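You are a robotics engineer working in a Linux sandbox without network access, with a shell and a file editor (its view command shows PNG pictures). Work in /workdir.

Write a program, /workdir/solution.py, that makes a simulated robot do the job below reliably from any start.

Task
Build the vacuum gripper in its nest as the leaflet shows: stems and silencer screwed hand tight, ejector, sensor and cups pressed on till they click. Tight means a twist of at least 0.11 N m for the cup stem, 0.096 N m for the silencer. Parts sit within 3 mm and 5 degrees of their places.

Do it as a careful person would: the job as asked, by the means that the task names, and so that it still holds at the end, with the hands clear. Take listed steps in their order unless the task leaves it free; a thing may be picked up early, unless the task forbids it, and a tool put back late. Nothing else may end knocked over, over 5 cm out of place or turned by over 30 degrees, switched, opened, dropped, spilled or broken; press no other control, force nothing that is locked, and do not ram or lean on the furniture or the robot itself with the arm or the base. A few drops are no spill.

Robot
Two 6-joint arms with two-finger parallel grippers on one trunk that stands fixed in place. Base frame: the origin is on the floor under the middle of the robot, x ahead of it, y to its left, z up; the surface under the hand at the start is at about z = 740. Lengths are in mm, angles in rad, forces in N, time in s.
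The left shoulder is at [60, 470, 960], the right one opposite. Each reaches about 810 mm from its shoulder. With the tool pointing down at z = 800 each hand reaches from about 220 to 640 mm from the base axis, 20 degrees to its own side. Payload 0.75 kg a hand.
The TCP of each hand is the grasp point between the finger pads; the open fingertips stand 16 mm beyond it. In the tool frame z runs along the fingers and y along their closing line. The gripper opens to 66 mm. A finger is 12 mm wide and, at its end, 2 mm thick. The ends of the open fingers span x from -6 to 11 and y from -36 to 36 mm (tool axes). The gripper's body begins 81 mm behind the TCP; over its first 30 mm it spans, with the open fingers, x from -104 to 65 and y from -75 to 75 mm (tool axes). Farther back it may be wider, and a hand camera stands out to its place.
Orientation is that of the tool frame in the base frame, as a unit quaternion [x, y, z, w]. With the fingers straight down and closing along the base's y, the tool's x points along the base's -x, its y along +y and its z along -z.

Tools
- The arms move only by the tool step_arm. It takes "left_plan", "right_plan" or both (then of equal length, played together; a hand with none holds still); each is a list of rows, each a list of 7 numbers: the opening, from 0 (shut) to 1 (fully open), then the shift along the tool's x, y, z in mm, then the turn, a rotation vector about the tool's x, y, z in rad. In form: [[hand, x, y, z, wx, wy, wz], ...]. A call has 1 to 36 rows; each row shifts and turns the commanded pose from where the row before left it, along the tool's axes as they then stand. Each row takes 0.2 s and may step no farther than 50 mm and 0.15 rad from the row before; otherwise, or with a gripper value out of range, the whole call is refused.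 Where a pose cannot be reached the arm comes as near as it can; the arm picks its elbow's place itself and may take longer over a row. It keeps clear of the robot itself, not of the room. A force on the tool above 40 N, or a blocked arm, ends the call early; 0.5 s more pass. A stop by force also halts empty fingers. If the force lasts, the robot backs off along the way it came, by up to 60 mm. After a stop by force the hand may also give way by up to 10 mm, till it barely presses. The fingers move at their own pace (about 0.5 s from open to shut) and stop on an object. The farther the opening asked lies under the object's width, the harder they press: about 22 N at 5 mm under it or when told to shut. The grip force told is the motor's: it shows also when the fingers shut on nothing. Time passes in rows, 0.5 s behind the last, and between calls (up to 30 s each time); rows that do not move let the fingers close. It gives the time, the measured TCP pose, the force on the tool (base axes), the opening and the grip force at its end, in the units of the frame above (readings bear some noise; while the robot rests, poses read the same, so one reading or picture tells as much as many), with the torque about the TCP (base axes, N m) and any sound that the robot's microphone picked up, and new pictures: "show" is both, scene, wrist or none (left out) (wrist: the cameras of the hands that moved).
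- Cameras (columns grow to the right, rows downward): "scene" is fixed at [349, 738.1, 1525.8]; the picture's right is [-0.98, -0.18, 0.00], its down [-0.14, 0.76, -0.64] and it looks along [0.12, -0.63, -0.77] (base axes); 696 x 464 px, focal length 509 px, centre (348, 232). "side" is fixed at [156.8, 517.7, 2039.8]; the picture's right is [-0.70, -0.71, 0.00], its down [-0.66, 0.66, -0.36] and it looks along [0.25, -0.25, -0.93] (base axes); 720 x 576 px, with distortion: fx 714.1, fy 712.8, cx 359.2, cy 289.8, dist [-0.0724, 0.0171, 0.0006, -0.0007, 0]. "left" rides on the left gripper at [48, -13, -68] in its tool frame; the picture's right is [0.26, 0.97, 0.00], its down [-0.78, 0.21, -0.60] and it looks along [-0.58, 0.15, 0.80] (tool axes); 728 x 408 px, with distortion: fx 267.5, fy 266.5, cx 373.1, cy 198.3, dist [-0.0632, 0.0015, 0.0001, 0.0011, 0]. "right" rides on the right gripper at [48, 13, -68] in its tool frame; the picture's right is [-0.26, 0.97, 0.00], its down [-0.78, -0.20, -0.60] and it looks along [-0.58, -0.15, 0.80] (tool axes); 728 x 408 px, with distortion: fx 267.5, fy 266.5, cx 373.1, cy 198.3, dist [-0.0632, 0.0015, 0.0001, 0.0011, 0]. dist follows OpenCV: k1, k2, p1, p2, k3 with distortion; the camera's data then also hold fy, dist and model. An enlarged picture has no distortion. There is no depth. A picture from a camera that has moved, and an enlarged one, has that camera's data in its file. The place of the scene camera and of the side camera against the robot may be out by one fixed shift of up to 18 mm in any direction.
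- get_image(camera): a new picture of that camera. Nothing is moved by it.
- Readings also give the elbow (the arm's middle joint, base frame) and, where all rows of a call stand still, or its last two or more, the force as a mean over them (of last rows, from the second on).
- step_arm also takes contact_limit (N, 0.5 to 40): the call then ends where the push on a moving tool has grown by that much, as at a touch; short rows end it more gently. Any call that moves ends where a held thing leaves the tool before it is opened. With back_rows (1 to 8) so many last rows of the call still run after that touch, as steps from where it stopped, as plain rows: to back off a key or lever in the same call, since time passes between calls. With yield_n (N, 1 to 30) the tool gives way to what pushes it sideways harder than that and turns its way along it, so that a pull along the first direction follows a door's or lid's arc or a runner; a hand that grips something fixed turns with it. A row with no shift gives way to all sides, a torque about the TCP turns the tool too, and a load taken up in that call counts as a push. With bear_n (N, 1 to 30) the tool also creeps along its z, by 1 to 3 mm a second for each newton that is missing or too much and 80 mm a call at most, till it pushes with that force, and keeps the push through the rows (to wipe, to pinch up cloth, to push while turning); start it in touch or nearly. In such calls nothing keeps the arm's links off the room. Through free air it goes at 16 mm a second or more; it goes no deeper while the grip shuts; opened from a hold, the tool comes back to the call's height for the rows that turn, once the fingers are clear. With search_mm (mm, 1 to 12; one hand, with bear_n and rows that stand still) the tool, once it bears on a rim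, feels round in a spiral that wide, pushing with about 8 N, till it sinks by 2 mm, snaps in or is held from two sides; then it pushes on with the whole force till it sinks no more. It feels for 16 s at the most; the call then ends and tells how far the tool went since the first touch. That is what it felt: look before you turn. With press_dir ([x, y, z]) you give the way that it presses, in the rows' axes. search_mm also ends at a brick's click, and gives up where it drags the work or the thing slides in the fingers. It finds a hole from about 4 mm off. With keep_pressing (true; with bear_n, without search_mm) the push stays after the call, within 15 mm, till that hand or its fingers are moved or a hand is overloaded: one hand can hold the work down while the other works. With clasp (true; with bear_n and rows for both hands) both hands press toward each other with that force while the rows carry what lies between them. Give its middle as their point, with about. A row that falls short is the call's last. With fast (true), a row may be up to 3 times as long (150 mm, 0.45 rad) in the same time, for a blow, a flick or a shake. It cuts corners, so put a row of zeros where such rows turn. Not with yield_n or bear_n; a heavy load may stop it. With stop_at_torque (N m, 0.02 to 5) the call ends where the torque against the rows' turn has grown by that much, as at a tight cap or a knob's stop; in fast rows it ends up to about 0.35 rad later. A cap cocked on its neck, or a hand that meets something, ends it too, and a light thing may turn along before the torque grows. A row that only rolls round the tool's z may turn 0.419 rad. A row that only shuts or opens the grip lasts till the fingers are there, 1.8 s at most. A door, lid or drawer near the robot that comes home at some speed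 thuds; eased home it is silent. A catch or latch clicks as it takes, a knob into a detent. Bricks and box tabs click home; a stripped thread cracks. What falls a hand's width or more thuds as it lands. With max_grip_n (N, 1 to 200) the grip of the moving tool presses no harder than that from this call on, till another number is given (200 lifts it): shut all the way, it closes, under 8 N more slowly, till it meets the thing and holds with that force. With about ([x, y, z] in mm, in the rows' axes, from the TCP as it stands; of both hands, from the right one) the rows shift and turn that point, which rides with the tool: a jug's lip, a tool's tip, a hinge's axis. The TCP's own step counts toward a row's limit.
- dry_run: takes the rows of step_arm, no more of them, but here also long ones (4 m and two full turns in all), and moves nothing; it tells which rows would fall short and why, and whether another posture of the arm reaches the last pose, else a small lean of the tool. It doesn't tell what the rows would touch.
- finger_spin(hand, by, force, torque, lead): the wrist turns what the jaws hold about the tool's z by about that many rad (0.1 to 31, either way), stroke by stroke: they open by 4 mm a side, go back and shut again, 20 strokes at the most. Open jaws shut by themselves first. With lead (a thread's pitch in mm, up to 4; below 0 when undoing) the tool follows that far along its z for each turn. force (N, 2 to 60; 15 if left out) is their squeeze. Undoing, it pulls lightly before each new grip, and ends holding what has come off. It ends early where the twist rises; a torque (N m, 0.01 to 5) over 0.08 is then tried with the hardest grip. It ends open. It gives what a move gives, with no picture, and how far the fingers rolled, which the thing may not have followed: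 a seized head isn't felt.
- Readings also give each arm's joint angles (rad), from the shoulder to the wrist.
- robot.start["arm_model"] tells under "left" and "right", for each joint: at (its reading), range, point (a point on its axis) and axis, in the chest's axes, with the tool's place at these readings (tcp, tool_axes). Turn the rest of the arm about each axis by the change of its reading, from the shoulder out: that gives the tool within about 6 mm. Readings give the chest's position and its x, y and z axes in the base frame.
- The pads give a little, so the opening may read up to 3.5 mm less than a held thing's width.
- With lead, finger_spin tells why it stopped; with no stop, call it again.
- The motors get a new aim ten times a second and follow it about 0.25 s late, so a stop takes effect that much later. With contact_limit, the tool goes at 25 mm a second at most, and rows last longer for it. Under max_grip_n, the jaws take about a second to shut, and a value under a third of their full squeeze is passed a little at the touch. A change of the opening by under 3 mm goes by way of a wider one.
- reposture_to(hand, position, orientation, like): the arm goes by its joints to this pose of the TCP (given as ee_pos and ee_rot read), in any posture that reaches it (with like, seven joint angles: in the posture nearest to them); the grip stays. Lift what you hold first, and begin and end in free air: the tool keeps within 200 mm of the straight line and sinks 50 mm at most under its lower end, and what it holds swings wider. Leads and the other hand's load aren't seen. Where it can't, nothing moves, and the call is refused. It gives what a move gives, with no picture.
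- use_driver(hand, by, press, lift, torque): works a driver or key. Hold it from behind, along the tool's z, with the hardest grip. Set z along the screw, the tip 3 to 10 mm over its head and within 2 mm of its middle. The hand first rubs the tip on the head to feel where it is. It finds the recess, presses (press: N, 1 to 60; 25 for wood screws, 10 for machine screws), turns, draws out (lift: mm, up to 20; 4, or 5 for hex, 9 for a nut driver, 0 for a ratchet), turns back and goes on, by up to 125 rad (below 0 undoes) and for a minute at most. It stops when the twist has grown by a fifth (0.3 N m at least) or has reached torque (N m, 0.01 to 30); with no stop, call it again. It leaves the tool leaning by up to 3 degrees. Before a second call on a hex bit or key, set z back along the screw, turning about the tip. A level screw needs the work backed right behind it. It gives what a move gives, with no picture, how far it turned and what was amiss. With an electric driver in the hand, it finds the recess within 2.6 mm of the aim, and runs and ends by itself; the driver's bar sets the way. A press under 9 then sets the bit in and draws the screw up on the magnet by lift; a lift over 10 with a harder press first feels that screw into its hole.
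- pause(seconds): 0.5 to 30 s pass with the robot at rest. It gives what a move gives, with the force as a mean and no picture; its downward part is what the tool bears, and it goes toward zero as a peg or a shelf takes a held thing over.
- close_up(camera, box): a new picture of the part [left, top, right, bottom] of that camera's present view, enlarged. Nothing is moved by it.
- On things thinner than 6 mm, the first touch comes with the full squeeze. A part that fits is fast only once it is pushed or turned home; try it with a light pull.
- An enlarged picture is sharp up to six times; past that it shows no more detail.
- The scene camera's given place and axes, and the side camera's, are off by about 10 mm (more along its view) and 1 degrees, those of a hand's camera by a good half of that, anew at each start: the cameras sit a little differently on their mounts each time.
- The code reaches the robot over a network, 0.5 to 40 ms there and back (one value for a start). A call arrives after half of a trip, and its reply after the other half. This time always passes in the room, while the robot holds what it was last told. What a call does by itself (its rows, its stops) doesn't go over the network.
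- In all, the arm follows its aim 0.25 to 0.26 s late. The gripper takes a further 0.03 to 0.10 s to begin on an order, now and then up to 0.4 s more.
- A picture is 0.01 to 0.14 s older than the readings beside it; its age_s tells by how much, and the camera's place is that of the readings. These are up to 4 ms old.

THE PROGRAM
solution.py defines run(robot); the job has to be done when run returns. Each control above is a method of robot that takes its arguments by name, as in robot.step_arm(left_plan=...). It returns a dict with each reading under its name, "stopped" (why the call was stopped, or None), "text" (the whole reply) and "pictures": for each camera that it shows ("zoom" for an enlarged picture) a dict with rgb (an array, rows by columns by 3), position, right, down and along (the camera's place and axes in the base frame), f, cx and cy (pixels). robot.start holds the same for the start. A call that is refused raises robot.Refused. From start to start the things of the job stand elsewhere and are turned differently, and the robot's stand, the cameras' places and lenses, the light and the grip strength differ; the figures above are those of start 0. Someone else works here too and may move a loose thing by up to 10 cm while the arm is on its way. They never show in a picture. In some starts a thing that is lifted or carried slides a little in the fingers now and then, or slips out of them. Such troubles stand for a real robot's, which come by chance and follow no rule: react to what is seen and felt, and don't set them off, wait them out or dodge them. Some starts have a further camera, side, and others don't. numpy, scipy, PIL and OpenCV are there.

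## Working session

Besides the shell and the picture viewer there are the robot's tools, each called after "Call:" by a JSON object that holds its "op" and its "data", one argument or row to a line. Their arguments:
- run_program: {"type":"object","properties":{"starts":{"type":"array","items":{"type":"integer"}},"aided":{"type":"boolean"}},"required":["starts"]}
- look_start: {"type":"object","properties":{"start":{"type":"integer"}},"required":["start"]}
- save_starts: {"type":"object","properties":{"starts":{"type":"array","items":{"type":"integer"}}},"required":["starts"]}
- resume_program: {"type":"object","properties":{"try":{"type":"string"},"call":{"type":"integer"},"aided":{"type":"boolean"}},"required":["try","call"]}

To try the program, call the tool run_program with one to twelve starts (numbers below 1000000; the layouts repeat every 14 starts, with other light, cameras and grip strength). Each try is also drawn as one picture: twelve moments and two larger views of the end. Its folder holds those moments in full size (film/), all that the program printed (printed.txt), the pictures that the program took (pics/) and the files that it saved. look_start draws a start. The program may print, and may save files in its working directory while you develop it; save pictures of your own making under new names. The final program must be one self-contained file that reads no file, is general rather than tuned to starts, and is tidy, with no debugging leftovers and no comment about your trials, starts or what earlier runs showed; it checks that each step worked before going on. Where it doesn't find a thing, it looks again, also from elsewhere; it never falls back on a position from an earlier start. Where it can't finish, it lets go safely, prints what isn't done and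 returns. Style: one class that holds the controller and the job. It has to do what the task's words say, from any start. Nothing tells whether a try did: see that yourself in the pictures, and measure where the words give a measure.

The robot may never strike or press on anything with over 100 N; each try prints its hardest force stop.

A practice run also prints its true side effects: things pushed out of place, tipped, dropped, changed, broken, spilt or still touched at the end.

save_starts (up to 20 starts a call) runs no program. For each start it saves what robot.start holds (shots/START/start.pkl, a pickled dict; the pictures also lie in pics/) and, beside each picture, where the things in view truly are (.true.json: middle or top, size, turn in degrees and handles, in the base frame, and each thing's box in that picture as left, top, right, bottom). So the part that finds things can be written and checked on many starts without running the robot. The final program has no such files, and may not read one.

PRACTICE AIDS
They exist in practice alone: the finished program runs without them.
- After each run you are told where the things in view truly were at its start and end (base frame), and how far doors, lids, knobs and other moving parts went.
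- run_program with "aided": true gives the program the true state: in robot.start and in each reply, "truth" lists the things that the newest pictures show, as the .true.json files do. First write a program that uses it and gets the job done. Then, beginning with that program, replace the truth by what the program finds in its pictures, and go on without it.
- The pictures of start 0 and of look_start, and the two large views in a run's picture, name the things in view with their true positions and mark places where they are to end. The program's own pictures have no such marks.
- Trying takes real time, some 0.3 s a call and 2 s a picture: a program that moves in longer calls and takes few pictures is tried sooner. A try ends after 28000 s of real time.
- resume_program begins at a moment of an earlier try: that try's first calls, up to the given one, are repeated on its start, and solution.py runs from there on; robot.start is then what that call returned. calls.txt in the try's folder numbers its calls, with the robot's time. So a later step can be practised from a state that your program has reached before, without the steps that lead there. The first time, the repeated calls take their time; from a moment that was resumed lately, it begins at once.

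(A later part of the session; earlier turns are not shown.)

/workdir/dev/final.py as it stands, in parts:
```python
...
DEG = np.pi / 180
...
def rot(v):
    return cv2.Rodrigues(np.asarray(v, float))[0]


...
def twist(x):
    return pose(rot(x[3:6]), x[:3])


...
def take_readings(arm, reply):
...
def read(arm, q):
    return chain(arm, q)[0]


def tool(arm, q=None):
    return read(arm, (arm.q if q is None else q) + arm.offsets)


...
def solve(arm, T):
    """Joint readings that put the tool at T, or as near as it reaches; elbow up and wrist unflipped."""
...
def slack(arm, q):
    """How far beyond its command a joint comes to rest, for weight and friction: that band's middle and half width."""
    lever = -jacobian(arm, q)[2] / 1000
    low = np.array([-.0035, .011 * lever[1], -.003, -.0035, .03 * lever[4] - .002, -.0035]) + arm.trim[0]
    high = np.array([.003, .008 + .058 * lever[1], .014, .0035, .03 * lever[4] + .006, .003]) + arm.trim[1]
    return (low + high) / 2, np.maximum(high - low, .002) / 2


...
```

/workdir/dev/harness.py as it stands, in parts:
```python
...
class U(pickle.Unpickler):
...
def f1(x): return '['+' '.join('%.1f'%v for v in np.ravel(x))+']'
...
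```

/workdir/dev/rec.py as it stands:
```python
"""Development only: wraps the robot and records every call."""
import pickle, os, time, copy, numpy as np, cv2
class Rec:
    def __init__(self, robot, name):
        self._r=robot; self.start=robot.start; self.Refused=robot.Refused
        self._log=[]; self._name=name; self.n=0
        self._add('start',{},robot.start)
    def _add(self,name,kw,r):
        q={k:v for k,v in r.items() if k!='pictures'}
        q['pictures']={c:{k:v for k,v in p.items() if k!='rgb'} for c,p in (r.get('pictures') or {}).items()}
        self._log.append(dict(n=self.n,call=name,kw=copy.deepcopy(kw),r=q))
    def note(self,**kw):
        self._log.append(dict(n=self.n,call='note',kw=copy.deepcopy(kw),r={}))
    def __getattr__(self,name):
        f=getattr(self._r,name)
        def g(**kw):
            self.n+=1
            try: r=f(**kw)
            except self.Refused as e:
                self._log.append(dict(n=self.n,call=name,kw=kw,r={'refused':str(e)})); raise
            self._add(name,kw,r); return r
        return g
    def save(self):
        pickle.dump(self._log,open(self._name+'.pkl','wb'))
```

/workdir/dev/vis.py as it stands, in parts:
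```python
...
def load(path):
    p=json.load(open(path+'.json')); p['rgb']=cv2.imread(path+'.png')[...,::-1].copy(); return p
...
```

```bash
cd /workdir; cat runs/025_start0/dev.txt | cut -c1-230 | sed -n 1,105p
```

```text
#4 t6 senses []
#7 t8  fingers fram:0.97/0.00/177 fram:0.92/0.00/189 [7.7 4.9 -5.8 -0.4 -0.3 -0.6]
#13 t18 calibrated left fram:0.97/0.00/1056 fram:0.87/0.00/845 fram:1.00/0.00/788 fram:0.97/0.00/883 [-0.0 0.2 -0.4 1.5 2.3 -3.9] [515.9 143.7 794.4 0.0 0.0 -0.5] [524, 150, 771] y-90 t0 z[748, 794]
#13 t18 senses [2075, 1676, 1561, 1747, 1937, 1561, 1465, 1730]
#17 t24  fingers fram:0.95/0.00/172 fram:0.95/0.00/193 [-0.2 -2.8 1.2 0.1 -0.0 0.1]
#23 t32 calibrated right fram:0.97/0.00/836 fram:0.98/0.00/865 fram:0.96/0.00/844 fram:0.98/0.00/776 [0.0 0.1 0.3 -3.7 -0.2 -1.2] [535.9 139.2 794.3 0.0 0.0 -0.8] [524, 150, 771] y-90 t0 z[748, 794]
#23 t32 CHECKPOINT silencer [0. 0.] real 38
#27 t37  identify left silencer [532.4 377.8 778.0] stem:0.20/1.13/112 sile:0.75/2.65/257 [533.5 377.5 759.0] [539, 382, 770] y-95 t0 z[751, 788]
#27 t37  take left lean 0 turn -40
#38 t49  taken w 16.3 sile:0.77/2.90/261 sile:0.75/3.39/201 [0.5 -0.5 2.0 -0.3 -0.0 54.4] [-0.8 -0.8 -1.6] [537, 382, 824] y-95 t0 z[805, 842]
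#38 t49 CHECKPOINT held real 58
#38 t49  engage lean 0 [-100.0 0.0 100.0]
#41 t52   mouth fram:0.99/0.00/639 sile:0.82/3.58/218 fram:0.80/3.64/951 tip [-3.5 -2.9 16.6] tilt [0.1 -0.4] dH [0.1 -0.0 -0.0] dF [-0.2 0.2 0.3] ft 0.5 [521, 147, 829] y-79 t0 z[811, 848]
#43 t55   mouth sile:0.75/3.14/201 fram:0.78/3.59/494 tip [-0.3 -0.2 4.0] tilt [0.0 -0.3] dH [-0.1 0.0 0.0] dF [0.0 0.0 -0.3] ft 0.5 [524, 150, 817] y-79 t0 z[798, 835]
#47 t58   aim 1.32 in 4
#48 t58   mouth sile:0.73/3.23/190 fram:0.70/3.57/446 tip [0.9 -0.4 3.9] tilt [-0.2 -0.3] dH [0.0 -0.0 -0.0] dF [-0.3 0.1 0.4] ft 0.5 [525, 150, 817] y-80 t0 z[798, 835]
#52 t62   aim 0.30 in 4
#54 t64   mouth sile:0.76/3.12/194 fram:0.71/3.53/376 tip [-0.2 -0.3 -3.1] tilt [-0.2 -0.3] dH [-0.3 0.1 0.1] dF [-0.0 0.1 -0.5] ft 0.5 [524, 150, 810] y-79 t0 z[791, 828]
#75 t158   screw 4.17 turns -1 -2 -1 -2 6 5 1 6 3 6 1 3 14 20
#82 t167   height 0.36 fram:1.00/0.00/744 fram:0.65/3.58/716 sile:0.79/2.77/267 [524, 150, 806] y-80 t0 z[787, 824] frame [524, 150, 771] y-90 t0 z[748, 794]
#85 t172 CHECKPOINT ejector [ 0. 43.] real 231
#88 t174  identify left ejector [536.4 430.5 778.0] ejec:0.87/4.50/420 [538.2 431.1 758.8] [544, 436, 764] y-95 t0 z[745, 782]
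#88 t174  take left lean 0 turn -40
#99 t186  taken w 20.6 ejec:0.84/4.75/396 ejec:0.86/4.62/358 [0.5 -0.6 0.9 -0.4 0.1 0.1] [-0.7 0.0 -1.7] [546, 433, 820] y-95 t1 z[802, 839]
#99 t186 CHECKPOINT held real 251
#99 t186  engage lean 0 [-100.0 -52.0 -4.0]
#102 t189   mouth fram:0.99/0.00/490 ejec:0.88/4.27/368 fram:0.69/3.06/881 tip [0.4 -5.0 14.4] tilt [-0.4 -0.1] dH [0.4 0.1 2.2] dF [-0.1 -0.7 0.5] ft 0.2 [525, 187, 827] y-139 t0 z[809, 846]
#107 t193   mouth ejec:0.84/4.40/351 fram:0.69/3.13/664 tip [3.5 -2.0 3.9] tilt [-0.7 -0.1] dH [0.0 -0.0 0.0] dF [-0.3 -0.1 0.2] ft 0.2 [528, 190, 817] y-139 t1 z[798, 836]
#111 t196   aim 2.87 in 4
#112 t196   mouth ejec:0.87/4.32/362 fram:0.67/3.18/861 tip [7.7 -4.9 26.5] tilt [-0.6 -0.8] dH [-0.0 0.0 0.0] dF [0.4 0.6 -0.4] ft 0.4 [532, 188, 839] y-139 t1 z[821, 858]
#116 t200   aim 1.53 in 4
#117 t200   mouth ejec:0.89/4.63/370 fram:0.71/3.87/1087 tip [12.3 -6.8 47.1] tilt [-0.3 -1.1] dH [-0.1 0.0 0.4] dF [-0.1 -0.1 0.1] ft 0.4 [537, 186, 860] y-139 t1 z[842, 879]
#121 t204   aim 1.67 in 4
#124 t218   mouth ejec:0.83/4.26/347 fram:0.61/3.28/549 tip [2.7 -0.5 0.3] tilt [5.9 -5.0] dH [0.1 -0.0 -0.3] dF [0.0 -0.1 -0.7] ft 0.2 [529, 191, 813] y-139 t7 z[793, 833]
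#127 t220   mouth fram:1.00/0.00/486 ejec:0.86/4.21/356 fram:0.65/3.37/618 tip [4.4 -1.2 4.3] tilt [5.4 -4.9] dH [0.0 -0.0 -0.1] dF [-0.1 -0.5 -0.3] ft 0.2 [531, 190, 816] y-139 t7 z[797, 836]
#130 t222   mouth ejec:0.86/4.28/358 fram:0.70/2.92/659 tip [1.5 -1.4 2.9] tilt [0.3 -0.3] dH [0.0 0.0 0.0] dF [-0.5 0.0 0.3] ft 0.5 [526, 191, 815] y-139 t0 z[797, 834]
#134 t226   aim 0.55 in 4
#136 t227   mouth ejec:0.82/4.38/342 fram:0.69/3.07/617 tip [2.1 -1.7 -0.6] tilt [0.1 -0.7] dH [-0.0 -0.0 -0.1] dF [0.1 -0.3 0.5] ft 0.7 [526, 190, 812] y-139 t1 z[794, 831]
#139 t230   mouth fram:0.98/0.00/477 ejec:0.85/4.31/356 fram:0.68/3.12/689 tip [3.8 -2.8 5.3] tilt [-1.0 -0.1] dH [0.0 0.0 0.0] dF [-0.2 -0.9 0.6] ft 0.2 [528, 189, 818] y-139 t1 z[799, 837]
#141 t231   mouth ejec:0.85/4.39/356 fram:0.66/3.11/609 tip [-0.6 0.3 3.0] tilt [-0.8 -0.2] dH [-0.0 -0.0 0.1] dF [-0.1 0.6 0.4] ft 0.4 [523, 193, 816] y-139 t1 z[797, 835]
#144 t234   aim 1.32 in 3
#145 t234   mouth ejec:0.87/4.24/363 fram:0.68/2.98/604 tip [0.5 1.4 1.8] tilt [-1.3 -0.4] dH [-0.0 -0.0 -0.0] dF [-0.3 -0.6 -0.3] ft 0.4 [524, 194, 815] y-140 t2 z[796, 834]
#146 t235   aim 0.73 in 1
#147 t235   mouth ejec:0.85/4.44/358 fram:0.67/3.11/604 tip [0.5 0.5 1.9] tilt [-1.4 -0.4] dH [-0.0 0.0 -0.0] dF [-0.1 0.1 0.1] ft 0.5 [524, 193, 815] y-140 t2 z[796, 834]
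#147 t235   aim 0.20 in 0
#149 t237   mouth ejec:0.82/4.26/342 fram:0.68/2.98/585 tip [0.1 0.3 -3.3] tilt [-1.5 -0.3] dH [-0.2 -0.0 0.1] dF [0.3 0.1 -0.1] ft 0.5 [524, 193, 810] y-140 t2 z[791, 829]
#153 t242    !! step_arm snap None
#153 t242   press True 4 [-0.1 1.4 -10.7] [-1.5, 2.9, 14.2]
#160 t248   height -0.01 fram:0.99/0.00/694 fram:0.64/3.21/650 ejec:0.78/4.67/370 [524, 193, 800] y-140 t2 z[781, 819] frame [524, 150, 771] y-90 t0 z[748, 794]
#163 t252 CHECKPOINT sensor [  0. -43.] real 362
#166 t256  identify left sensor [529.9 320.5 778.0] sens:0.76/2.07/312 [527.9 323.4 758.5] [534, 328, 766] y-96 t0 z[747, 784]
#166 t256  take left lean 0 turn -16
#176 t266  taken w 16.6 sens:0.74/2.09/302 sens:0.83/3.11/303 [-1.1 0.5 0.9 -0.5 0.3 0.3] [-0.1 -1.1 -0.8] [534, 327, 819] y-95 t1 z[801, 838]
#176 t266 CHECKPOINT held real 376
#176 t266  engage lean 0 [-100.0 0.0 100.0]
#179 t269   mouth fram:1.00/0.00/495 sens:0.83/2.83/302 fram:0.87/3.39/845 tip [-3.4 -4.7 20.9] tilt [0.3 0.3] dH [-0.1 0.1 -0.2] dF [0.4 -1.3 -0.3] ft 0.4 [521, 101, 833] y-99 t0 z[814, 851]
#184 t274   mouth sens:0.85/2.96/308 fram:0.82/3.46/718 tip [1.1 -1.1 7.9] tilt [0.6 -0.3] dH [0.1 0.1 0.2] dF [0.5 -0.1 -0.0] ft 0.4 [526, 105, 820] y-99 t0 z[801, 839]
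#188 t277   aim 0.66 in 4
#190 t282   mouth sens:0.85/2.94/309 fram:0.71/3.56/513 tip [-0.3 0.3 -6.7] tilt [1.9 -2.3] dH [0.4 0.0 -0.0] dF [-0.7 0.3 0.0] ft 0.1 [524, 106, 806] y-99 t3 z[787, 825]
#192 t284    !! step_arm snap None
#192 t284   press True 2 [-0.0 -0.0 -3.8] [-0.4, 0.2, 6.9]
#199 t291   height 0.66 fram:1.00/0.00/608 fram:0.59/3.33/575 sens:0.85/2.78/344 [524, 106, 802] y-99 t3 z[783, 821] frame [524, 150, 771] y-90 t0 z[748, 794]
#202 t295 CHECKPOINT stem [ 49. -78.] real 411
#205 t298  identify left stem [386.8 380.9 778.0] stem:0.75/3.91/416 sile:0.26/2.76/88 [389.5 380.3 758.3] [395, 385, 771] y-101 t0 z[750, 791]
#205 t298  take left lean 25 turn -84
#215 t310  taken w 20.8 stem:0.72/2.86/344 stem:0.73/3.21/315 [-0.1 -0.3 1.6 0.0 0.2 -1.0] [-1.9 0.3 -1.0] [394, 384, 827] y-102 t1 z[806, 847]
#215 t310 CHECKPOINT held real 427
#215 t310  engage lean 25 [-48.0 20.0 48.0]
#218 t315   mouth fram:0.96/0.00/221 stem:0.73/3.60/315 fram:0.55/3.34/247 tip [-3.2 -3.6 14.3] tilt [0.9 -0.7] dH [0.2 0.1 0.1] dF [-0.4 -0.2 -0.2] ft 0.4 [570, 68, 828] y-22 t1 z[807, 849]
#222 t318   mouth stem:0.73/3.44/321 fram:0.62/3.25/215 tip [-0.3 -0.4 3.8] tilt [0.8 -0.8] dH [0.1 0.1 -0.2] dF [0.0 0.3 0.6] ft 0.1 [573, 71, 818] y-23 t1 z[797, 839]
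#226 t321   aim 1.13 in 4
#227 t321   mouth stem:0.71/3.64/307 fram:0.45/3.41/175 tip [2.8 -1.6 12.9] tilt [0.5 -0.6] dH [-0.0 -0.0 0.1] dF [-0.2 -0.1 -0.5] ft 0.1 [576, 69, 827] y-23 t1 z[806, 848]
#231 t324   aim 0.58 in 4
#233 t329   mouth stem:0.70/3.06/305 fram:0.66/3.40/158 tip [-0.6 0.1 -3.6] tilt [0.2 -0.3] dH [-0.3 -0.3 0.3] dF [1.2 -0.8 -0.6] ft 0.2 [573, 71, 810] y-25 t0 z[789, 831]
#279 t466   screw 5.12 turns 3 3 5 6 3 8 10 3 3 7 6 4 1 6 -1 4 0 17 14 23 14 25 14 26 13 19 17
#286 t473   height 0.36 fram:0.99/0.00/174 fram:0.71/2.77/149 stem:0.69/2.75/330 [572, 71, 807] y-24 t0 z[786, 827] frame [524, 150, 771] y-91 t0 z[748, 794]
#286 t473 CHECKPOINT stem [-49. -78.] real 612
#289 t478  identify left stem [395.0 426.6 778.0] stem:0.71/2.78/372 sile:0.33/1.34/115 [399.0 427.1 759.2] [404, 432, 771] y-101 t0 z[750, 791]
#289 t478  take left lean 0 turn -64
#301 t491  taken w 21.0 stem:0.84/3.47/443 stem:0.73/2.85/334 [-0.0 -0.3 2.0 -1.3 0.6 -0.7] [-0.2 -0.5 -2.8] [401, 431, 822] y-101 t0 z[801, 842]
#301 t491 CHECKPOINT held real 632
#301 t491  engage lean 0 [-100.0 0.0 100.0]
#304 t495   mouth fram:0.99/0.00/439 stem:0.77/3.04/349 fram:0.80/3.16/748 tip [0.3 -4.4 16.9] tilt [-0.2 -0.7] dH [0.2 0.2 0.5] dF [-1.4 0.2 0.8] ft 0.5 [475, 68, 832] y-80 t0 z[812, 853]
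#309 t499   mouth stem:0.75/2.95/337 fram:0.73/3.26/536 tip [0.1 -0.7 2.8] tilt [0.8 -1.0] dH [0.0 -0.2 -0.1] dF [0.1 0.4 -1.0] ft 0.4 [475, 72, 817] y-79 t1 z[796, 838]
#313 t503   aim 0.49 in 4
#315 t508   mouth stem:0.76/3.06/342 fram:0.76/3.09/488 tip [3.1 -1.7 -1.4] tilt [1.9 -1.4] dH [-0.0 0.1 0.0] dF [0.1 -1.6 -0.4] ft 0.5 [478, 69, 812] y-80 t3 z[791, 834]
#318 t510   mouth fram:0.99/0.00/398 stem:0.73/2.90/332 fram:0.73/3.02/582 tip [6.8 -5.1 5.6] tilt [1.2 -1.6] dH [-0.1 -0.0 0.1] dF [-0.8 0.3 1.0] ft 0.4 [481, 67, 821] y-79 t2 z[800, 842]
#321 t513   mouth stem:0.74/3.00/337 fram:0.74/3.16/511 tip [0.8 -1.6 2.8] tilt [1.6 -1.6] dH [0.1 0.0 -0.1] dF [-0.5 0.2 -0.3] ft 0.6 [475, 71, 818] y-79 t2 z[797, 839]
#325 t516   aim 0.64 in 4
#327 t521   mouth stem:0.76/2.85/346 fram:0.77/3.12/474 tip [0.2 -0.4 -5.0] tilt [-0.3 -1.6] dH [-0.6 0.3 -0.1] dF [1.9 -1.9 -0.7] ft 0.8 [476, 70, 810] y-79 t1 z[789, 830]
#348 t617   screw 4.17 turns 9 7 5 5 -1 2 5 -1 3 5 7 3 23 20
#355 t626   height -0.91 fram:0.92/0.00/464 fram:0.69/3.09/564 stem:0.76/2.61/393 [476, 71, 807] y-79 t0 z[786, 827] frame [524, 150, 771] y-89 t0 z[748, 794]
#358 t630 CHECKPOINT stem [49. 78.] real 831
#361 t634  identify left stem [406.9 473.6 778.0] stem:0.75/2.49/387 sile:0.27/1.23/97 [410.1 474.6 759.4] [415, 479, 771] y-102 t0 z[750, 791]
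#361 t634  take left lean 0 turn 0
#377 t651  taken w 19.4 stem:0.66/2.12/337 stem:0.72/3.21/292 [10.0 0.2 0.7 0.1 0.7 -2.0] [-0.5 0.3 -1.6] [406, 479, 824] y-107 t1 z[803, 845]
#377 t651 CHECKPOINT held real 862
#377 t651  engage lean 0 [-100.0 0.0 100.0]
#380 t655   mouth fram:1.00/0.00/367 stem:0.70/3.50/277 fram:0.57/3.02/306 tip [-2.4 -3.5 18.5] tilt [0.1 -0.9] dH [-0.5 0.2 0.4] dF [-1.7 1.1 -0.4] ft 0.4 [569, 225, 833] y-136 t0 z[813, 854]
#385 t660   mouth stem:0.70/3.10/282 fram:0.78/2.97/235 tip [-4.3 2.6 -3.2] tilt [2.5 -2.7] dH [0.1 -0.1 0.1] dF [-0.8 0.2 3.3] ft 0.4 [567, 231, 815] y-135 t3 z[794, 836]
#389 t663   aim 4.09 in 4
#390 t663   mouth stem:0.71/3.20/282 fram:0.68/3.00/201 tip [-3.3 1.1 -3.6] tilt [1.8 -2.1] dH [-0.0 0.0 -0.1] dF [1.3 0.2 -0.0] ft 0.2 [569, 229, 814] y-134 t2 z[793, 835]
#394 t667   aim 2.47 in 4
#395 t667   mouth stem:0.71/3.08/285 fram:0.66/2.70/168 tip [-3.2 1.6 -1.4] tilt [0.1 -3.4] dH [-0.0 -0.0 0.0] dF [0.3 -1.1 -2.1] ft 0.1 [569, 229, 815] y-136 t3 z[793, 836]
#399 t670   aim 3.21 in 4
```

```bash
cd /workdir; cat > /tmp/f.py <<'E'
import sys; sys.path.insert(0,'/workdir/dev')
from harness import *
run=sys.argv[1]
for f in sorted(glob.glob(f'/workdir/runs/{run}/cp*.pkl'),key=lambda f:int(f.split('cp')[-1][:-4])):
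    a=U(open(f,'rb')).load()['left']; print(f.split('/')[-1],'lo',f1(a.trim[0]*1e3),'hi',f1(a.trim[1]*1e3),'lag',f1((a.q-a.told)*1e3),'q',f1(a.q/DEG))
E
python3 /tmp/f.py 025_start0; cat > /tmp/g.py <<'E'
import sys; sys.path.insert(0,'/workdir/dev')
from harness import *
run,cp,n1=sys.argv[1],int(sys.argv[2]),int(sys.argv[3])
a=U(open(f'/workdir/runs/{run}/cp{cp}.pkl','rb')).load()['left']; L=pickle.load(open(f'/workdir/runs/{run}/log.pkl','rb'))
T=read(a,a.told)
for e in L:
    if cp<e['n']<=n1 and 'left_plan' in e['kw']:
        for r in e['kw']['left_plan']: T=T@twist(np.array(r[1:]))
        q0=a.q; t0=a.told; take_readings(a,e['r']); a.told=solve(a,T)+a.offsets; m,h=slack(a,a.q)
        print(e['n'],len(e['kw']['left_plan']),'dtold',f1((a.told-t0)*1e3),'dq',f1((a.q-q0)*1e3),'lag',f1((a.q-a.told)*1e3),'z %.1f'%tool(a)[2,3])
print('band',f1((m-h)*1e3),f1((m+h)*1e3))
E
python3 /tmp/g.py 025_start0 99 150
```

```text
cp23.pkl lo [0.0 -0.1 2.9 -2.2 -0.1 0.0] hi [0.2 -4.0 -0.0 0.0 -1.6 1.3] lag [4.3 1.8 12.5 -1.2 -2.7 3.5] q [18.5 -10.9 121.6 -1.7 66.8 4.1]
cp38.pkl lo [0.0 -1.4 7.3 -2.2 -3.6 0.0] hi [0.2 -3.8 3.4 0.0 -6.7 1.5] lag [-0.5 32.9 20.5 -3.5 -8.1 -1.8] q [11.6 33.9 83.9 -2.0 60.4 -35.7]
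cp85.pkl lo [0.0 1.5 4.9 -1.9 1.2 3.2] hi [0.8 -1.4 -1.4 0.0 -0.5 1.5] lag [-1.2 45.4 -31.9 -3.8 20.1 -2.2] q [35.8 50.3 37.6 -2.2 88.4 4.2]
cp99.pkl lo [0.0 2.4 -1.0 -1.7 1.6 3.2] hi [2.9 0.1 -3.4 0.0 1.7 6.3] lag [6.5 36.6 5.9 -11.1 0.9 16.9] q [5.7 33.5 84.2 -2.8 59.9 -34.5]
cp163.pkl lo [0.0 3.4 -2.5 -3.3 -0.1 3.2] hi [3.5 1.2 -3.7 0.0 3.0 6.3] lag [1.2 42.2 6.9 -4.2 -0.4 1.0] q [32.5 40.6 57.5 -1.8 79.7 -47.5]
cp176.pkl lo [0.0 0.3 2.5 -3.3 -0.3 3.2] hi [5.0 0.4 -4.2 0.0 -2.6 3.9] lag [4.1 39.4 8.4 -6.8 -2.6 10.4] q [18.2 35.7 80.6 -2.7 61.4 -11.1]
cp202.pkl lo [0.0 0.3 -2.3 -2.4 4.5 3.1] hi [4.7 7.6 -4.2 0.0 2.2 3.9] lag [4.4 49.9 -17.1 -4.2 9.8 0.9] q [39.3 59.0 21.5 -2.1 96.2 4.2]
cp215.pkl lo [0.0 -2.9 3.7 -1.9 2.1 5.5] hi [5.0 2.8 -3.5 -2.4 -3.1 4.8] lag [4.7 23.5 12.4 -11.0 -7.0 9.7] q [1.4 14.3 122.6 29.9 48.1 -115.4]
cp286.pkl lo [5.8 21.0 -1.1 -1.9 16.4 -2.7] hi [5.0 5.2 -34.6 0.1 1.7 4.8] lag [4.6 35.4 -42.5 0.5 27.5 1.1] q [41.8 51.7 48.4 -13.3 54.6 31.9]
cp301.pkl lo [5.8 13.8 3.3 -2.9 11.6 -2.7] hi [8.9 6.3 -32.2 0.1 -4.7 10.5] lag [7.1 35.9 5.8 -5.5 -5.7 15.7] q [9.1 12.5 122.5 -4.3 42.3 -55.5]
cp358.pkl lo [5.8 16.2 -3.9 -4.1 11.8 8.7] hi [8.7 8.1 -31.8 0.1 2.0 10.5] lag [4.6 27.2 -17.0 -7.1 12.2 15.4] q [44.8 53.2 33.8 -2.6 90.6 4.7]
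cp377.pkl lo [5.8 9.0 0.9 -7.3 9.4 8.7] hi [11.6 3.3 -29.4 0.1 -5.2 17.7] lag [10.3 12.7 31.5 -11.4 -15.6 27.7] q [-0.3 11.8 122.6 -2.6 44.0 7.2]
cp459.pkl lo [5.8 5.2 14.5 -9.7 7.8 22.3] hi [9.8 -4.9 -22.2 0.1 -9.7 18.1] lag [12.9 36.8 18.6 -13.6 3.2 27.8] q [27.4 48.9 43.3 -3.1 87.8 5.1]
cp475.pkl lo [5.8 -2.0 18.5 -14.9 8.6 24.7] hi [12.2 -7.5 -19.8 0.1 -4.6 22.9] lag [22.6 20.4 16.9 -15.0 5.4 48.6] q [26.9 13.3 120.5 -7.2 44.7 10.8]
cp554.pkl lo [5.8 2.2 16.1 -12.1 11.5 29.6] hi [15.6 -0.5 -24.6 0.1 2.4 25.3] lag [16.1 50.2 -11.4 -7.3 13.1 26.4] q [32.5 30.1 76.9 -2.2 71.1 4.0]
cp599.pkl lo [5.8 11.8 13.7 -11.4 16.3 29.6] hi [14.1 1.0 -29.4 0.1 9.6 24.5] lag [7.7 73.4 -40.7 -10.4 33.1 17.7] q [58.6 33.9 73.9 -7.3 47.5 2.5]
cp623.pkl lo [5.8 21.4 8.9 -16.9 18.9 29.6] hi [14.5 3.9 -36.6 0.1 14.4 24.5] lag [7.7 83.5 -57.7 -17.7 38.8 16.4] q [49.3 55.9 45.6 0.2 55.5 -12.8]
cp649.pkl lo [5.8 23.8 6.5 -16.9 18.9 27.2] hi [12.2 3.9 -36.6 -2.3 16.8 24.5] lag [8.7 77.0 -34.7 13.2 14.1 21.2] q [41.5 68.9 13.2 -5.1 73.7 -2.8]
cp804.pkl lo [5.8 18.9 8.9 -2.5 4.5 22.9] hi [12.4 6.2 -22.3 -2.3 14.4 23.6] lag [9.8 58.6 15.6 8.4 -17.6 24.4] q [41.6 48.1 51.8 -4.7 45.1 -0.9]
cp883.pkl lo [5.8 15.6 9.5 4.2 -2.7 23.3] hi [13.0 6.6 -15.1 -2.3 12.0 22.1] lag [11.3 54.4 24.9 7.6 -27.7 24.7] q [39.9 47.0 53.7 -1.2 42.9 3.4]
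100 12 dtold [470.8 204.4 -353.1 8.6 181.9 -218.2] dq [470.7 191.9 -389.5 15.1 200.3 -228.9] lag [6.4 24.1 -30.5 -4.6 19.3 6.3] z 847.6
103 3 dtold [-5.9 3.9 9.4 -3.9 -24.6 -8.2] dq [-6.0 7.9 2.4 -3.5 -17.4 -4.2] lag [6.3 28.1 -37.5 -4.2 26.4 10.2] z 842.7
104 2 dtold [8.0 -25.5 12.5 -3.7 -13.0 12.8] dq [1.1 0.2 17.5 -2.2 -19.6 4.0] lag [-0.6 53.8 -32.4 -2.7 19.8 1.5] z 837.5
105 2 dtold [0.2 -1.8 3.4 -2.0 -3.5 2.4] dq [0.0 -0.4 1.9 0.0 -1.5 0.0] lag [-0.8 55.2 -33.9 -0.7 21.9 -0.9] z 837.2
106 1 dtold [-0.1 -0.0 0.0 0.0 -0.1 -0.2] dq [0.0 -0.2 -0.0 -0.0 0.1 -0.0] lag [-0.7 55.0 -34.0 -0.7 22.0 -0.7] z 837.3
108 1 dtold [-1.4 29.9 -36.3 3.5 34.6 -4.2] dq [-0.0 -0.9 -18.3 -2.1 25.0 2.2] lag [0.7 24.3 -16.0 -6.3 12.4 5.7] z 843.1
109 1 dtold [-0.0 -0.9 -18.3 2.0 18.7 2.2] dq [0.1 1.5 -22.6 0.0 21.1 -0.3] lag [0.8 26.7 -20.3 -8.3 14.8 3.2] z 848.8
110 1 dtold [0.1 1.4 -22.6 -0.2 22.9 -0.3] dq [0.4 -0.1 -18.9 0.0 21.1 -0.2] lag [1.1 25.2 -16.5 -8.1 13.1 3.3] z 854.3
111 1 dtold [0.4 -0.1 -18.9 -0.8 18.9 -0.2] dq [-0.6 0.8 -20.0 0.2 18.1 0.6] lag [0.1 26.1 -17.7 -7.1 12.3 4.0] z 859.7
113 1 dtold [-0.6 0.7 -20.0 -5.4 19.3 0.6] dq [0.2 -0.1 -19.9 -3.3 19.9 0.0] lag [0.9 25.2 -17.5 -4.9 13.0 3.5] z 865.6
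114 1 dtold [0.2 -0.2 -19.9 3.4 19.3 0.1] dq [0.3 3.3 -24.6 -0.2 21.7 0.4] lag [1.0 28.7 -22.2 -8.5 15.4 3.8] z 871.0
115 1 dtold [0.3 3.3 -24.6 -0.5 23.6 0.4] dq [0.1 1.3 -21.4 -0.0 20.0 -0.3] lag [0.8 26.8 -19.0 -8.0 11.7 3.1] z 876.6
116 1 dtold [0.1 1.3 -21.4 -0.1 20.2 -0.3] dq [-0.6 0.8 -15.8 0.8 17.7 0.5] lag [0.1 26.3 -13.4 -7.1 9.2 3.9] z 880.8
118 1 dtold [-0.6 0.8 -15.8 1.7 15.8 0.6] dq [0.6 0.2 -20.5 3.3 21.2 -0.9] lag [1.3 25.8 -18.1 -5.5 14.6 2.5] z 886.7
119 1 dtold [0.6 0.2 -20.5 -8.8 19.0 -0.9] dq [-0.3 4.9 -28.5 -2.7 24.0 0.7] lag [0.4 30.4 -26.1 0.6 19.6 4.1] z 892.5
120 1 dtold [-0.3 4.9 -28.5 8.1 26.0 0.7] dq [-0.1 2.1 -23.3 -0.1 20.8 -0.4] lag [0.6 27.7 -20.9 -7.6 14.5 3.0] z 898.3
121 1 dtold [-0.1 2.0 -23.3 0.3 20.9 -0.4] dq [0.5 3.4 -28.7 -0.4 25.9 0.4] lag [1.1 29.0 -26.2 -8.2 19.6 3.7] z 905.0
122 36 dtold [0.5 95.0 -28.7 -7.4 15.4 0.4] dq [1.0 91.8 -26.6 -4.0 14.3 2.8] lag [1.7 25.8 -24.1 -4.9 18.5 6.2] z 861.9
123 29 dtold [-0.0 61.9 0.0 0.0 0.4 -0.0] dq [-0.0 47.4 12.1 0.5 -8.3 -2.8] lag [1.7 11.3 -12.1 -4.4 9.8 3.3] z 832.4
125 6 dtold [1.0 -39.9 -14.6 -3.5 5.9 -0.0] dq [1.6 -4.2 -5.7 -5.0 2.1 0.2] lag [2.3 46.9 -3.2 -5.8 6.0 3.6] z 836.3
128 2 dtold [-9.8 -158.1 285.7 21.1 -243.2 -8.3] dq [-4.3 -160.9 277.6 17.6 -238.0 -3.1] lag [7.9 44.1 -11.3 -9.3 11.3 8.7] z 843.5
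129 2 dtold [7.2 45.5 -12.9 -6.0 -7.0 5.2] dq [-0.2 11.9 4.5 0.7 -17.8 -2.9] lag [0.5 10.5 6.1 -2.7 0.5 0.6] z 835.8
131 1 dtold [-0.2 -15.4 4.5 4.8 2.8 -2.9] dq [0.1 0.5 -0.5 0.0 0.2 0.0] lag [0.8 26.3 1.0 -7.5 -2.2 3.5] z 835.7
132 1 dtold [0.1 0.5 -0.5 -1.5 0.6 0.0] dq [-0.0 -0.2 0.3 -0.0 0.2 -0.0] lag [0.6 25.7 1.9 -6.0 -2.6 3.5] z 835.7
133 1 dtold [-0.0 -0.2 0.3 0.5 -0.3 -0.0] dq [0.6 -0.3 0.4 0.0 5.1 0.2] lag [1.3 25.5 2.0 -6.5 2.9 3.7] z 835.8
134 1 dtold [0.6 -0.3 0.4 -6.3 -11.3 0.2] dq [0.5 0.4 -0.0 -2.2 -11.1 -0.0] lag [1.2 26.2 1.5 -2.4 3.1 3.5] z 835.6
135 7 dtold [0.5 30.7 -0.0 -0.9 -1.8 -0.0] dq [0.9 5.4 -0.1 -2.9 -2.7 0.3] lag [1.6 0.9 1.5 -4.4 2.1 3.8] z 832.7
137 6 dtold [0.9 -51.4 -0.1 -2.9 -2.9 0.3] dq [0.1 -11.8 1.3 0.1 -3.3 -3.6] lag [0.8 40.5 2.9 -1.3 1.7 -0.1] z 838.7
140 2 dtold [-6.3 -19.9 50.5 0.0 -28.7 -7.5] dq [-0.1 -20.5 45.3 -3.6 -24.9 -0.3] lag [7.0 40.0 -2.3 -4.9 5.5 7.2] z 836.8
142 1 dtold [6.3 14.2 -3.8 -12.2 -9.3 3.6] dq [0.7 -1.4 3.5 -3.4 -12.1 -2.7] lag [1.4 24.4 5.0 3.9 2.6 0.9] z 836.6
143 1 dtold [0.7 -1.4 3.5 -1.8 7.2 -2.7] dq [0.4 -0.4 3.4 -10.5 -0.3 -0.5] lag [1.1 25.4 4.9 -4.8 -5.0 3.0] z 835.9
144 1 dtold [0.4 -0.4 3.4 9.0 -5.4 -0.5] dq [0.8 0.6 1.1 5.1 0.1 0.2] lag [1.5 26.3 2.7 -8.7 0.6 3.7] z 835.2
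146 1 dtold [0.8 0.6 1.1 0.8 -9.6 0.2] dq [1.3 -1.0 1.4 0.1 -2.9 1.1] lag [1.9 24.7 3.0 -9.4 7.4 4.7] z 835.4
148 7 dtold [1.3 27.8 1.4 -7.9 2.4 1.1] dq [2.0 7.6 4.5 -5.2 -11.3 2.4] lag [2.7 4.5 6.0 -6.7 -6.3 6.0] z 830.1
150 3 dtold [2.0 -2.8 9.5 -2.1 -14.0 2.4] dq [-0.1 -0.2 2.3 -0.4 -2.6 -2.8] lag [0.6 7.1 -1.1 -4.9 5.0 0.8] z 829.6
band [-3.5 8.4 -4.0 -5.2 -0.0 -0.3] [5.9 39.7 10.6 3.5 8.0 9.3]
```

```bash
cd /workdir; python3 /tmp/g.py 025_start0 23 100 | cut -d' ' -f1,2,17- ; python3 /tmp/g.py 025_start0 215 290 | cut -d' ' -f1,2,17- | awk 'NR%2==1' | head -24; sed -n 50,58p runs/025_start0/calls.txt | cut -c1-400
```

```text
25 7 lag [2.7 3.7 21.0 -3.8 -9.8 3.9] z 956.4
28 11 lag [-0.3 3.5 5.7 -0.8 -2.1 3.6] z 828.1
30 2 lag [-3.2 2.6 8.0 1.0 -4.0 -3.8] z 813.7
31 4 lag [-2.3 4.0 6.2 0.8 -3.3 -2.6] z 785.8
32 1 lag [-0.7 7.3 10.2 1.5 2.8 2.4] z 780.9
33 1 lag [-0.2 35.7 9.5 -1.7 -4.6 -2.8] z 781.0
34 1 lag [-0.7 34.5 10.7 4.0 -5.9 -0.3] z 781.3
35 3 lag [-0.5 33.2 10.7 0.1 0.1 1.8] z 782.0
36 3 lag [-1.8 37.9 14.1 -1.8 -5.4 -2.3] z 798.1
37 3 lag [-1.0 32.8 20.6 -3.4 -8.2 -2.7] z 835.5
39 12 lag [2.8 6.6 4.3 -1.1 4.1 0.4] z 841.4
42 4 lag [2.8 5.9 5.9 3.0 -0.9 2.0] z 828.4
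44 1 lag [-0.9 21.0 11.5 3.7 4.4 -0.6] z 828.4
45 1 lag [-0.5 21.2 10.4 -4.5 4.6 -0.6] z 828.6
46 1 lag [-0.4 21.5 10.4 -5.2 4.0 -0.6] z 828.6
47 1 lag [-0.4 21.3 10.6 -4.5 3.7 -0.6] z 828.7
49 1 lag [-0.2 21.6 8.2 -1.2 -0.7 -0.8] z 829.3
50 1 lag [-0.8 21.8 9.8 6.6 -4.6 -0.8] z 829.3
51 1 lag [-0.5 21.2 10.8 1.0 -0.3 -0.1] z 829.4
52 1 lag [-0.5 21.0 8.8 -4.2 3.5 -0.9] z 830.2
53 10 lag [-0.5 1.5 11.5 1.9 -6.8 -0.7] z 821.2
55 16 lag [-2.9 38.2 1.6 -2.2 0.9 9.7] z 821.2
56 27 lag [3.9 39.1 3.7 1.4 -3.7 2.0] z 821.7
57 28 lag [-2.8 41.5 -3.9 -3.7 3.4 11.9] z 821.0
58 27 lag [3.5 44.1 -3.1 -1.0 1.3 2.9] z 820.8
59 28 lag [-1.6 43.8 -5.8 -5.0 4.7 8.3] z 820.2
60 27 lag [3.9 47.1 -8.0 -0.5 2.3 -3.4] z 820.6
61 28 lag [-2.7 45.7 -9.2 -5.3 7.2 12.0] z 820.1
62 27 lag [4.3 48.4 -15.4 -2.3 10.6 -3.8] z 822.0
63 28 lag [-2.6 45.8 -11.4 -3.8 9.1 13.5] z 820.7
64 27 lag [4.6 49.3 -15.6 -1.1 8.2 -2.1] z 821.5
65 28 lag [-2.1 50.4 -19.5 -5.6 15.5 18.2] z 820.5
66 27 lag [5.0 52.3 -22.8 -1.8 16.3 -0.6] z 821.9
67 10 lag [1.5 20.2 -13.4 0.5 19.2 7.0] z 821.8
68 7 lag [-2.9 25.6 -23.1 -2.5 29.6 16.9] z 821.5
69 7 lag [-3.7 51.9 -24.7 -3.8 24.6 9.5] z 821.3
70 7 lag [-3.7 55.4 -31.8 -4.9 26.3 18.4] z 821.3
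71 27 lag [5.8 54.9 -28.0 -2.8 18.5 -2.0] z 822.0
72 10 lag [1.8 26.8 -27.2 0.2 31.8 10.5] z 822.0
73 7 lag [-2.7 29.2 -28.4 -3.0 32.0 13.7] z 821.0
74 7 lag [-1.0 56.3 -30.2 -3.2 26.8 23.4] z 820.3
75 7 lag [5.9 52.7 -25.8 0.1 28.7 32.7] z 821.0
76 2 lag [0.5 30.2 -8.1 -2.9 15.3 4.1] z 821.4
77 4 lag [0.8 30.5 -26.3 -8.2 19.6 8.8] z 826.5
78 3 lag [-2.2 50.0 -24.6 -1.1 16.7 1.0] z 845.6
79 2 lag [-0.6 57.5 -17.8 -2.2 12.3 0.4] z 867.4
80 18 lag [4.8 20.4 -24.7 -6.7 15.4 2.8] z 864.5
83 3 lag [-0.3 33.3 -27.5 -0.5 20.3 4.2] z 869.8
84 3 lag [-2.1 43.5 -30.5 -1.0 17.9 -2.0] z 893.6
85 2 lag [-1.6 45.5 -32.1 -3.1 20.3 -3.3] z 917.1
86 9 lag [4.5 38.2 -11.3 -4.0 10.5 11.3] z 959.6
89 10 lag [9.4 6.1 -8.2 -8.1 10.6 18.3] z 830.8
91 2 lag [8.7 9.8 -12.9 -7.6 13.6 14.4] z 814.8
92 1 lag [8.0 37.3 -8.3 -2.5 7.1 10.4] z 814.1
93 4 lag [8.5 8.0 -6.4 -7.9 4.7 11.8] z 785.8
94 2 lag [7.3 11.1 -11.5 -4.3 11.7 10.3] z 781.4
95 1 lag [0.8 17.3 4.9 2.8 -0.0 6.4] z 781.1
96 3 lag [3.4 17.3 4.1 -4.4 0.7 15.3] z 781.3
97 3 lag [3.3 39.9 1.4 -7.4 4.5 13.2] z 800.7
98 3 lag [6.0 36.5 5.9 -11.0 0.7 16.0] z 838.0
100 12 lag [6.4 24.1 -30.5 -4.6 19.3 6.3] z 847.6
band [-3.5
216 19 lag [6.4 19.6 -19.8 2.9 22.8 -2.1] z 836.3
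220 1 lag [1.9 53.8 0.9 -1.9 9.4 2.1] z 823.8
223 1 lag [2.0 27.3 -1.3 0.8 12.8 0.9] z 828.6
225 1 lag [2.3 27.5 -3.1 -6.1 13.3 3.2] z 831.7
228 1 lag [2.0 27.9 0.7 -5.5 10.1 2.6] z 835.7
230 1 lag [1.9 28.4 2.5 -5.5 6.7 3.0] z 838.9
232 21 lag [1.9 8.3 -2.2 0.1 2.3 0.5] z 818.1
235 14 lag [1.1 18.8 -0.9 1.5 5.1 -6.2] z 815.1
237 14 lag [0.9 15.8 5.5 -0.3 -1.1 -2.8] z 815.9
239 14 lag [-0.4 22.4 -8.8 4.7 8.3 -8.4] z 815.6
241 14 lag [0.3 18.7 -0.1 3.7 1.9 -4.8] z 816.2
243 14 lag [1.2 23.4 -8.5 2.0 6.7 -9.2] z 816.0
245 14 lag [1.6 31.1 -21.6 1.8 14.5 -5.0] z 815.3
247 14 lag [0.1 22.0 -5.5 3.6 1.0 -9.6] z 816.8
249 14 lag [1.4 45.0 -49.5 5.9 26.4 -8.8] z 816.7
251 14 lag [-1.2 23.8 -6.7 9.6 2.8 -10.3] z 817.4
253 14 lag [1.7 23.9 -5.3 2.9 -0.9 -5.0] z 818.2
255 14 lag [1.8 29.0 -15.0 4.1 4.0 -7.8] z 818.4
257 14 lag [1.0 35.0 -30.1 8.6 15.5 -8.7] z 818.6
259 6 lag [10.6 28.1 -19.3 -7.7 8.7 8.4] z 818.2
261 9 lag [8.5 53.8 -23.3 -16.2 12.7 18.4] z 818.8
263 14 lag [1.4 31.7 -21.5 7.1 8.4 -11.4] z 819.0
265 6 lag [15.3 34.0 -35.9 -11.0 15.4 36.5] z 819.3
267 9 lag [11.3 56.7 -28.6 -13.6 14.0 26.9] z 818.8
50 60.3 s step_arm
51 61.0 s step_arm
52 61.7 s step_arm
53 64.2 s step_arm
54 64.2 s close_up
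55 68.3 s step_arm
56 74.4 s step_arm
57 80.5 s step_arm
58 86.5 s step_arm
```

```bash
cd /workdir; cat > /tmp/h.py <<'E'
import sys; sys.path.insert(0,'/workdir/dev')
from harness import *
run='025_start0'; cp=23
a=U(open(f'/workdir/runs/{run}/cp{cp}.pkl','rb')).load()['left']; L=pickle.load(open(f'/workdir/runs/{run}/log.pkl','rb'))
T0=read(a,a.told); E=[e for e in L if e['n']>cp and 'left_plan' in e['kw']]
Q=[]
for e in E: take_readings(a,e['r']); Q.append(a.q)
def test(name,f):
    T=T0; out=[]
    for e,q in zip(E,Q):
        for r in e['kw']['left_plan']: T=f(T,np.array(r[1:]))
        out.append(q-solve(a,T)-a.offsets)
    out=np.array(out)*1e3; print(name,'std',f1(out.std(0)),'last mean',f1(out[-100:].mean(0)))
test('exact',lambda T,r:T@twist(r))
for s in(0,1,2,3):
  for w in(2,3,4,9):
    test('round %d %d'%(s,w),lambda T,r:T@twist(np.r_[r[:3].round(s),r[3:].round(w)]))
test('after',lambda T,r:T@twist(np.r_[rot(r[3:])@r[:3],r[3:]]))
test('mid',lambda T,r:T@twist(np.r_[rot(r[3:]/2)@r[:3],r[3:]]))
print(L[56]['r']['text'][:1500])
E
python3 /tmp/h.py
```

```text
exact std [7.0 21.9 28.7 11.4 20.4 12.3] last mean [13.8 42.3 3.3 10.6 -21.4 21.8]
round 0 2 std [88.8 131.4 292.9 92.9 228.9 82.0] last mean [120.2 -147.5 581.9 47.0 -549.7 -119.5]
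round 0 3 std [56.9 136.4 279.0 38.1 162.4 67.8] last mean [67.5 -198.9 576.0 -10.6 -401.5 -25.3]
round 0 4 std [47.5 134.7 277.5 30.4 147.9 70.2] last mean [41.1 -192.6 574.2 9.4 -354.7 37.9]
round 0 9 std [48.1 134.7 277.5 30.7 147.8 70.1] last mean [43.7 -193.4 574.2 6.1 -355.7 33.9]
round 1 2 std [56.4 130.4 288.1 124.3 267.6 108.2] last mean [87.9 -185.3 569.2 60.8 -498.5 -152.3]
round 1 3 std [12.9 53.5 121.9 32.3 85.9 33.0] last mean [21.3 -80.8 269.5 7.3 -211.1 -62.6]
round 1 4 std [4.7 20.0 32.0 14.2 24.7 10.1] last mean [1.4 21.9 45.1 23.7 -40.3 9.0]
round 1 9 std [4.8 19.8 32.0 13.8 24.4 9.7] last mean [3.3 20.1 48.1 19.8 -43.2 5.6]
round 2 2 std [57.6 130.2 289.8 124.1 269.8 106.7] last mean [97.1 -183.3 569.0 56.8 -500.4 -142.7]
round 2 3 std [13.9 45.0 102.8 30.2 78.1 28.7] last mean [31.8 -50.1 207.9 -0.6 -181.1 -47.3]
round 2 4 std [7.1 22.8 30.6 11.5 21.5 13.5] last mean [12.6 43.7 1.7 14.0 -19.4 26.1]
round 2 9 std [7.2 22.0 28.8 11.3 20.6 12.5] last mean [14.5 42.0 4.4 10.1 -22.2 22.7]
round 3 2 std [57.5 130.5 290.1 124.1 269.7 106.7] last mean [96.5 -183.5 569.0 57.1 -500.2 -143.3]
round 3 3 std [13.7 44.8 102.2 30.3 77.7 28.7] last mean [31.1 -49.4 206.4 -0.2 -180.2 -48.1]
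round 3 4 std [6.9 22.7 30.5 11.7 21.3 13.3] last mean [11.8 44.1 0.6 14.5 -18.7 25.1]
round 3 9 std [7.0 21.9 28.7 11.4 20.4 12.3] last mean [13.8 42.4 3.3 10.7 -21.5 21.8]
after std [311.5 290.0 366.9 279.4 140.0 479.6] last mean [-714.3 982.9 -1219.3 639.0 85.3 -1132.3]
mid std [100.0 186.1 277.2 126.9 100.8 186.0] last mean [-225.3 605.6 -850.7 248.4 253.2 -381.0]
time: 74.4
left_ee_pos: [525.1, 146.3, 822.3]
left_ee_rot: [-0.56, 0.828, -0.014, 0.021]
left_ft_force: [7.8, -5.1, -3.1]
left_torque: [-0.03, 0.01, 0.0]
left_gripper_width: 33.4
left_finger_force: 0.0
left_joint angles: [0.618, 0.887, 0.0, 0.962, -0.03, 1.255, 1.815]
left_elbow: [280.1, 313.9, 1104.1]
right_ee_pos: [322.8, -251.9, 964.3]
right_ee_rot: [-0.302, 0.953, 0.028, -0.006]
right_ft_force: [2.4, 0.3, -1.3]
right_torque: [-0.02, -0.03, -0.01]
right_gripper_width: 65.9
right_finger_force: 0.0
right_joint angles: [0.66, -0.012, 0.0, 1.911, 0.059, 1.236, 0.024]
right_elbow: [103.9, -436.1, 1260.7]
left joints allow a turn about the tool's z of: [4.887, -1.222]
chest position: [0.0, -0.1, 960.0]
chest axes: [[1.0, 0.0, 0.0], [0.0, 1.0, 0.0], [0.0, 0.0, 1.0]]
```

```bash
cd /workdir; cat >> /tmp/h.py <<'E'
print('-----')
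def series(name,f,g=lambda T:T):
    T=T0; out={}
    for e,q in zip(E,Q):
        R=e['kw']['left_plan']
        for k,r in enumerate(R): T=f(T,np.array(r[1:]),k==len(R)-1)
        out[e['n']]=(q-solve(a,T)-a.offsets)*1e3; T=g(T)
    print(name,'std',f1(np.array(list(out.values())).std(0)),'elbow',f1([out[n][2] for n in(56,58,60,62,64,66,71,85,100,235,241,247,253,263,275)]))
series('exact',lambda T,r,l:T@twist(r))
series('r14',lambda T,r,l:T@twist(np.r_[r[:3].round(1),r[3:].round(4)]))
for eps in(.01,.03,.1): series('last %.2f'%eps,lambda T,r,l:T@twist(r*(1-eps*l)))
for d in (.01,.02,.05,.1): series('dead %.2f'%d,lambda T,r,l:T@twist(np.r_[r[:3]*(abs(r[:3])>d),r[3:]]))
for d in (.05,.1,.3,.5): series('deadn %.2f'%d,lambda T,r,l:T@twist(np.r_[r[:3]*(np.linalg.norm(r[:3])>d),r[3:]]))
for d in (1e-4,1e-3): series('deadw %.4f'%d,lambda T,r,l:T@twist(np.r_[r[:3],r[3:]*(np.linalg.norm(r[3:])>d)]))
for n in(56,57): print(np.array(L[n]['kw']['left_plan'])[[0,1,2,3,4,12,-2,-1]].round(4).tolist())
E
python3 /tmp/h.py | sed -n '/-----/,$p'
```

```text
-----
exact std [7.0 21.9 28.7 11.4 20.4 12.3] elbow [3.7 -3.1 -8.0 -15.4 -15.6 -22.8 -28.0 -32.1 -30.5 -0.9 -0.1 -5.5 -5.3 -21.5 -38.0]
r14 std [4.7 20.0 32.0 14.2 24.7 10.1] elbow [7.4 4.5 3.5 -0.0 3.8 0.7 -0.9 18.6 -4.4 13.8 23.1 28.1 32.2 23.4 14.5]
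last 0.01 std [8.5 18.9 29.3 15.8 21.2 17.1] elbow [4.2 -2.6 -7.6 -15.1 -15.3 -22.5 -28.0 -31.4 -31.9 14.3 14.9 9.5 9.6 -3.5 -13.6]
last 0.03 std [18.6 28.6 61.0 28.9 34.7 59.9] elbow [5.2 -1.7 -6.8 -14.4 -14.7 -22.0 -28.0 -30.0 -34.8 46.5 46.7 41.1 40.9 35.1 40.9]
last 0.10 std [70.9 93.8 191.8 83.2 106.9 219.3] elbow [8.6 1.4 -4.0 -11.8 -12.4 -20.1 -27.7 -25.4 -44.6 191.8 189.4 182.0 179.4 187.2 173.1]
dead 0.01 std [7.0 21.8 28.6 11.4 20.2 12.3] elbow [3.7 -3.1 -8.1 -15.6 -15.7 -23.0 -28.2 -33.0 -30.7 -1.1 -0.3 -6.0 -5.9 -21.8 -38.1]
dead 0.02 std [7.6 21.9 29.6 10.9 21.0 13.2] elbow [4.0 -2.3 -7.0 -14.1 -14.0 -20.9 -25.7 -29.6 -28.5 1.3 2.2 -4.0 -4.2 -20.5 -36.8]
dead 0.05 std [6.9 24.0 50.6 12.8 34.3 13.9] elbow [7.3 3.8 2.2 -1.9 1.2 -2.6 -4.3 9.3 -9.3 53.5 53.6 47.9 45.8 28.0 12.1]
dead 0.10 std [5.7 26.0 53.6 14.9 34.0 12.1] elbow [8.0 4.6 3.0 -1.0 2.2 -1.6 -2.8 10.1 -8.0 138.3 123.4 101.1 85.8 57.0 26.7]
deadn 0.05 std [7.0 21.9 28.7 11.4 20.5 12.3] elbow [3.7 -3.1 -8.0 -15.4 -15.6 -22.8 -28.0 -32.1 -30.5 -1.0 -0.1 -5.5 -5.3 -21.5 -37.8]
deadn 0.10 std [7.0 22.0 28.6 11.5 20.1 12.3] elbow [3.7 -3.1 -8.1 -15.5 -15.7 -22.9 -28.1 -32.2 -30.6 -1.4 -0.6 -6.0 -5.8 -21.9 -38.3]
deadn 0.30 std [7.3 23.0 29.5 11.3 19.9 13.0] elbow [0.9 -5.8 -10.8 -18.2 -18.4 -25.6 -30.8 -37.2 -33.1 -14.6 -19.7 -24.9 -24.5 -40.6 -56.9]
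deadn 0.50 std [30.6 130.9 262.0 26.0 131.6 50.3] elbow [58.5 99.0 144.8 192.7 253.9 316.5 388.8 259.2 291.7 191.8 197.8 194.9 199.4 187.2 173.1]
deadw 0.0001 std [7.0 21.9 28.7 11.4 20.4 12.3] elbow [3.7 -3.1 -8.0 -15.4 -15.6 -22.8 -28.0 -32.1 -30.4 -0.7 0.1 -5.3 -5.1 -21.3 -37.8]
deadw 0.0010 std [12.1 24.5 29.0 17.8 17.0 24.2] elbow [3.5 -3.2 -8.2 -15.6 -15.8 -23.0 -28.2 -34.5 -27.3 -0.8 0.1 -5.6 -5.5 -21.5 -38.2]
[[0.5, 0.1762, 0.6923, -1.5495, -0.0033, 0.0007, -0.0], [0.5, 0.0, 0.0, 0.0, 0.0, 0.0, 0.0], [0.5, -0.3078, 0.1758, 7.8642, 0.0112, -0.0004, -0.1473], [0.5, -0.0209, -1.8621, 6.2094, 0.0133, 0.0014, -0.1395], [0.5, 0.2022, 0.4686, 0.0219, -0.0001, 0.0, -0.14], [0.5, 0.0206, 0.4503, 0.0157, -0.0002, 0.0, -0.1396], [0.5, 0.0161, 0.4484, -0.002, -0.0001, 0.0, -0.1396], [0.5, 0.1256, 0.4573, -0.0069, -0.0001, 0.0, -0.1394]]
[[0.0, -0.0001, -0.0002, 0.0, 0.0, 0.0, 0.0021], [0.0, 0.0, 0.0, 0.0, 0.0, 0.0, 0.0], [0.0, 0.0, 0.0, 0.0, 0.0, 0.0, 0.0], [0.0, -0.0839, 0.5726, 9.371, -0.0143, -0.0026, 0.1456], [0.0, 0.0533, 1.8763, 6.2397, -0.0134, -0.0002, 0.1399], [0.0, 0.1466, -0.6177, -0.0107, 0.0002, 0.0, 0.1399], [0.0, 0.043, -0.4498, -0.0024, 0.0002, -0.0, 0.1397], [0.0, 0.1283, -0.4485, 0.0015, 0.0002, 0.0, 0.1395]]
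```

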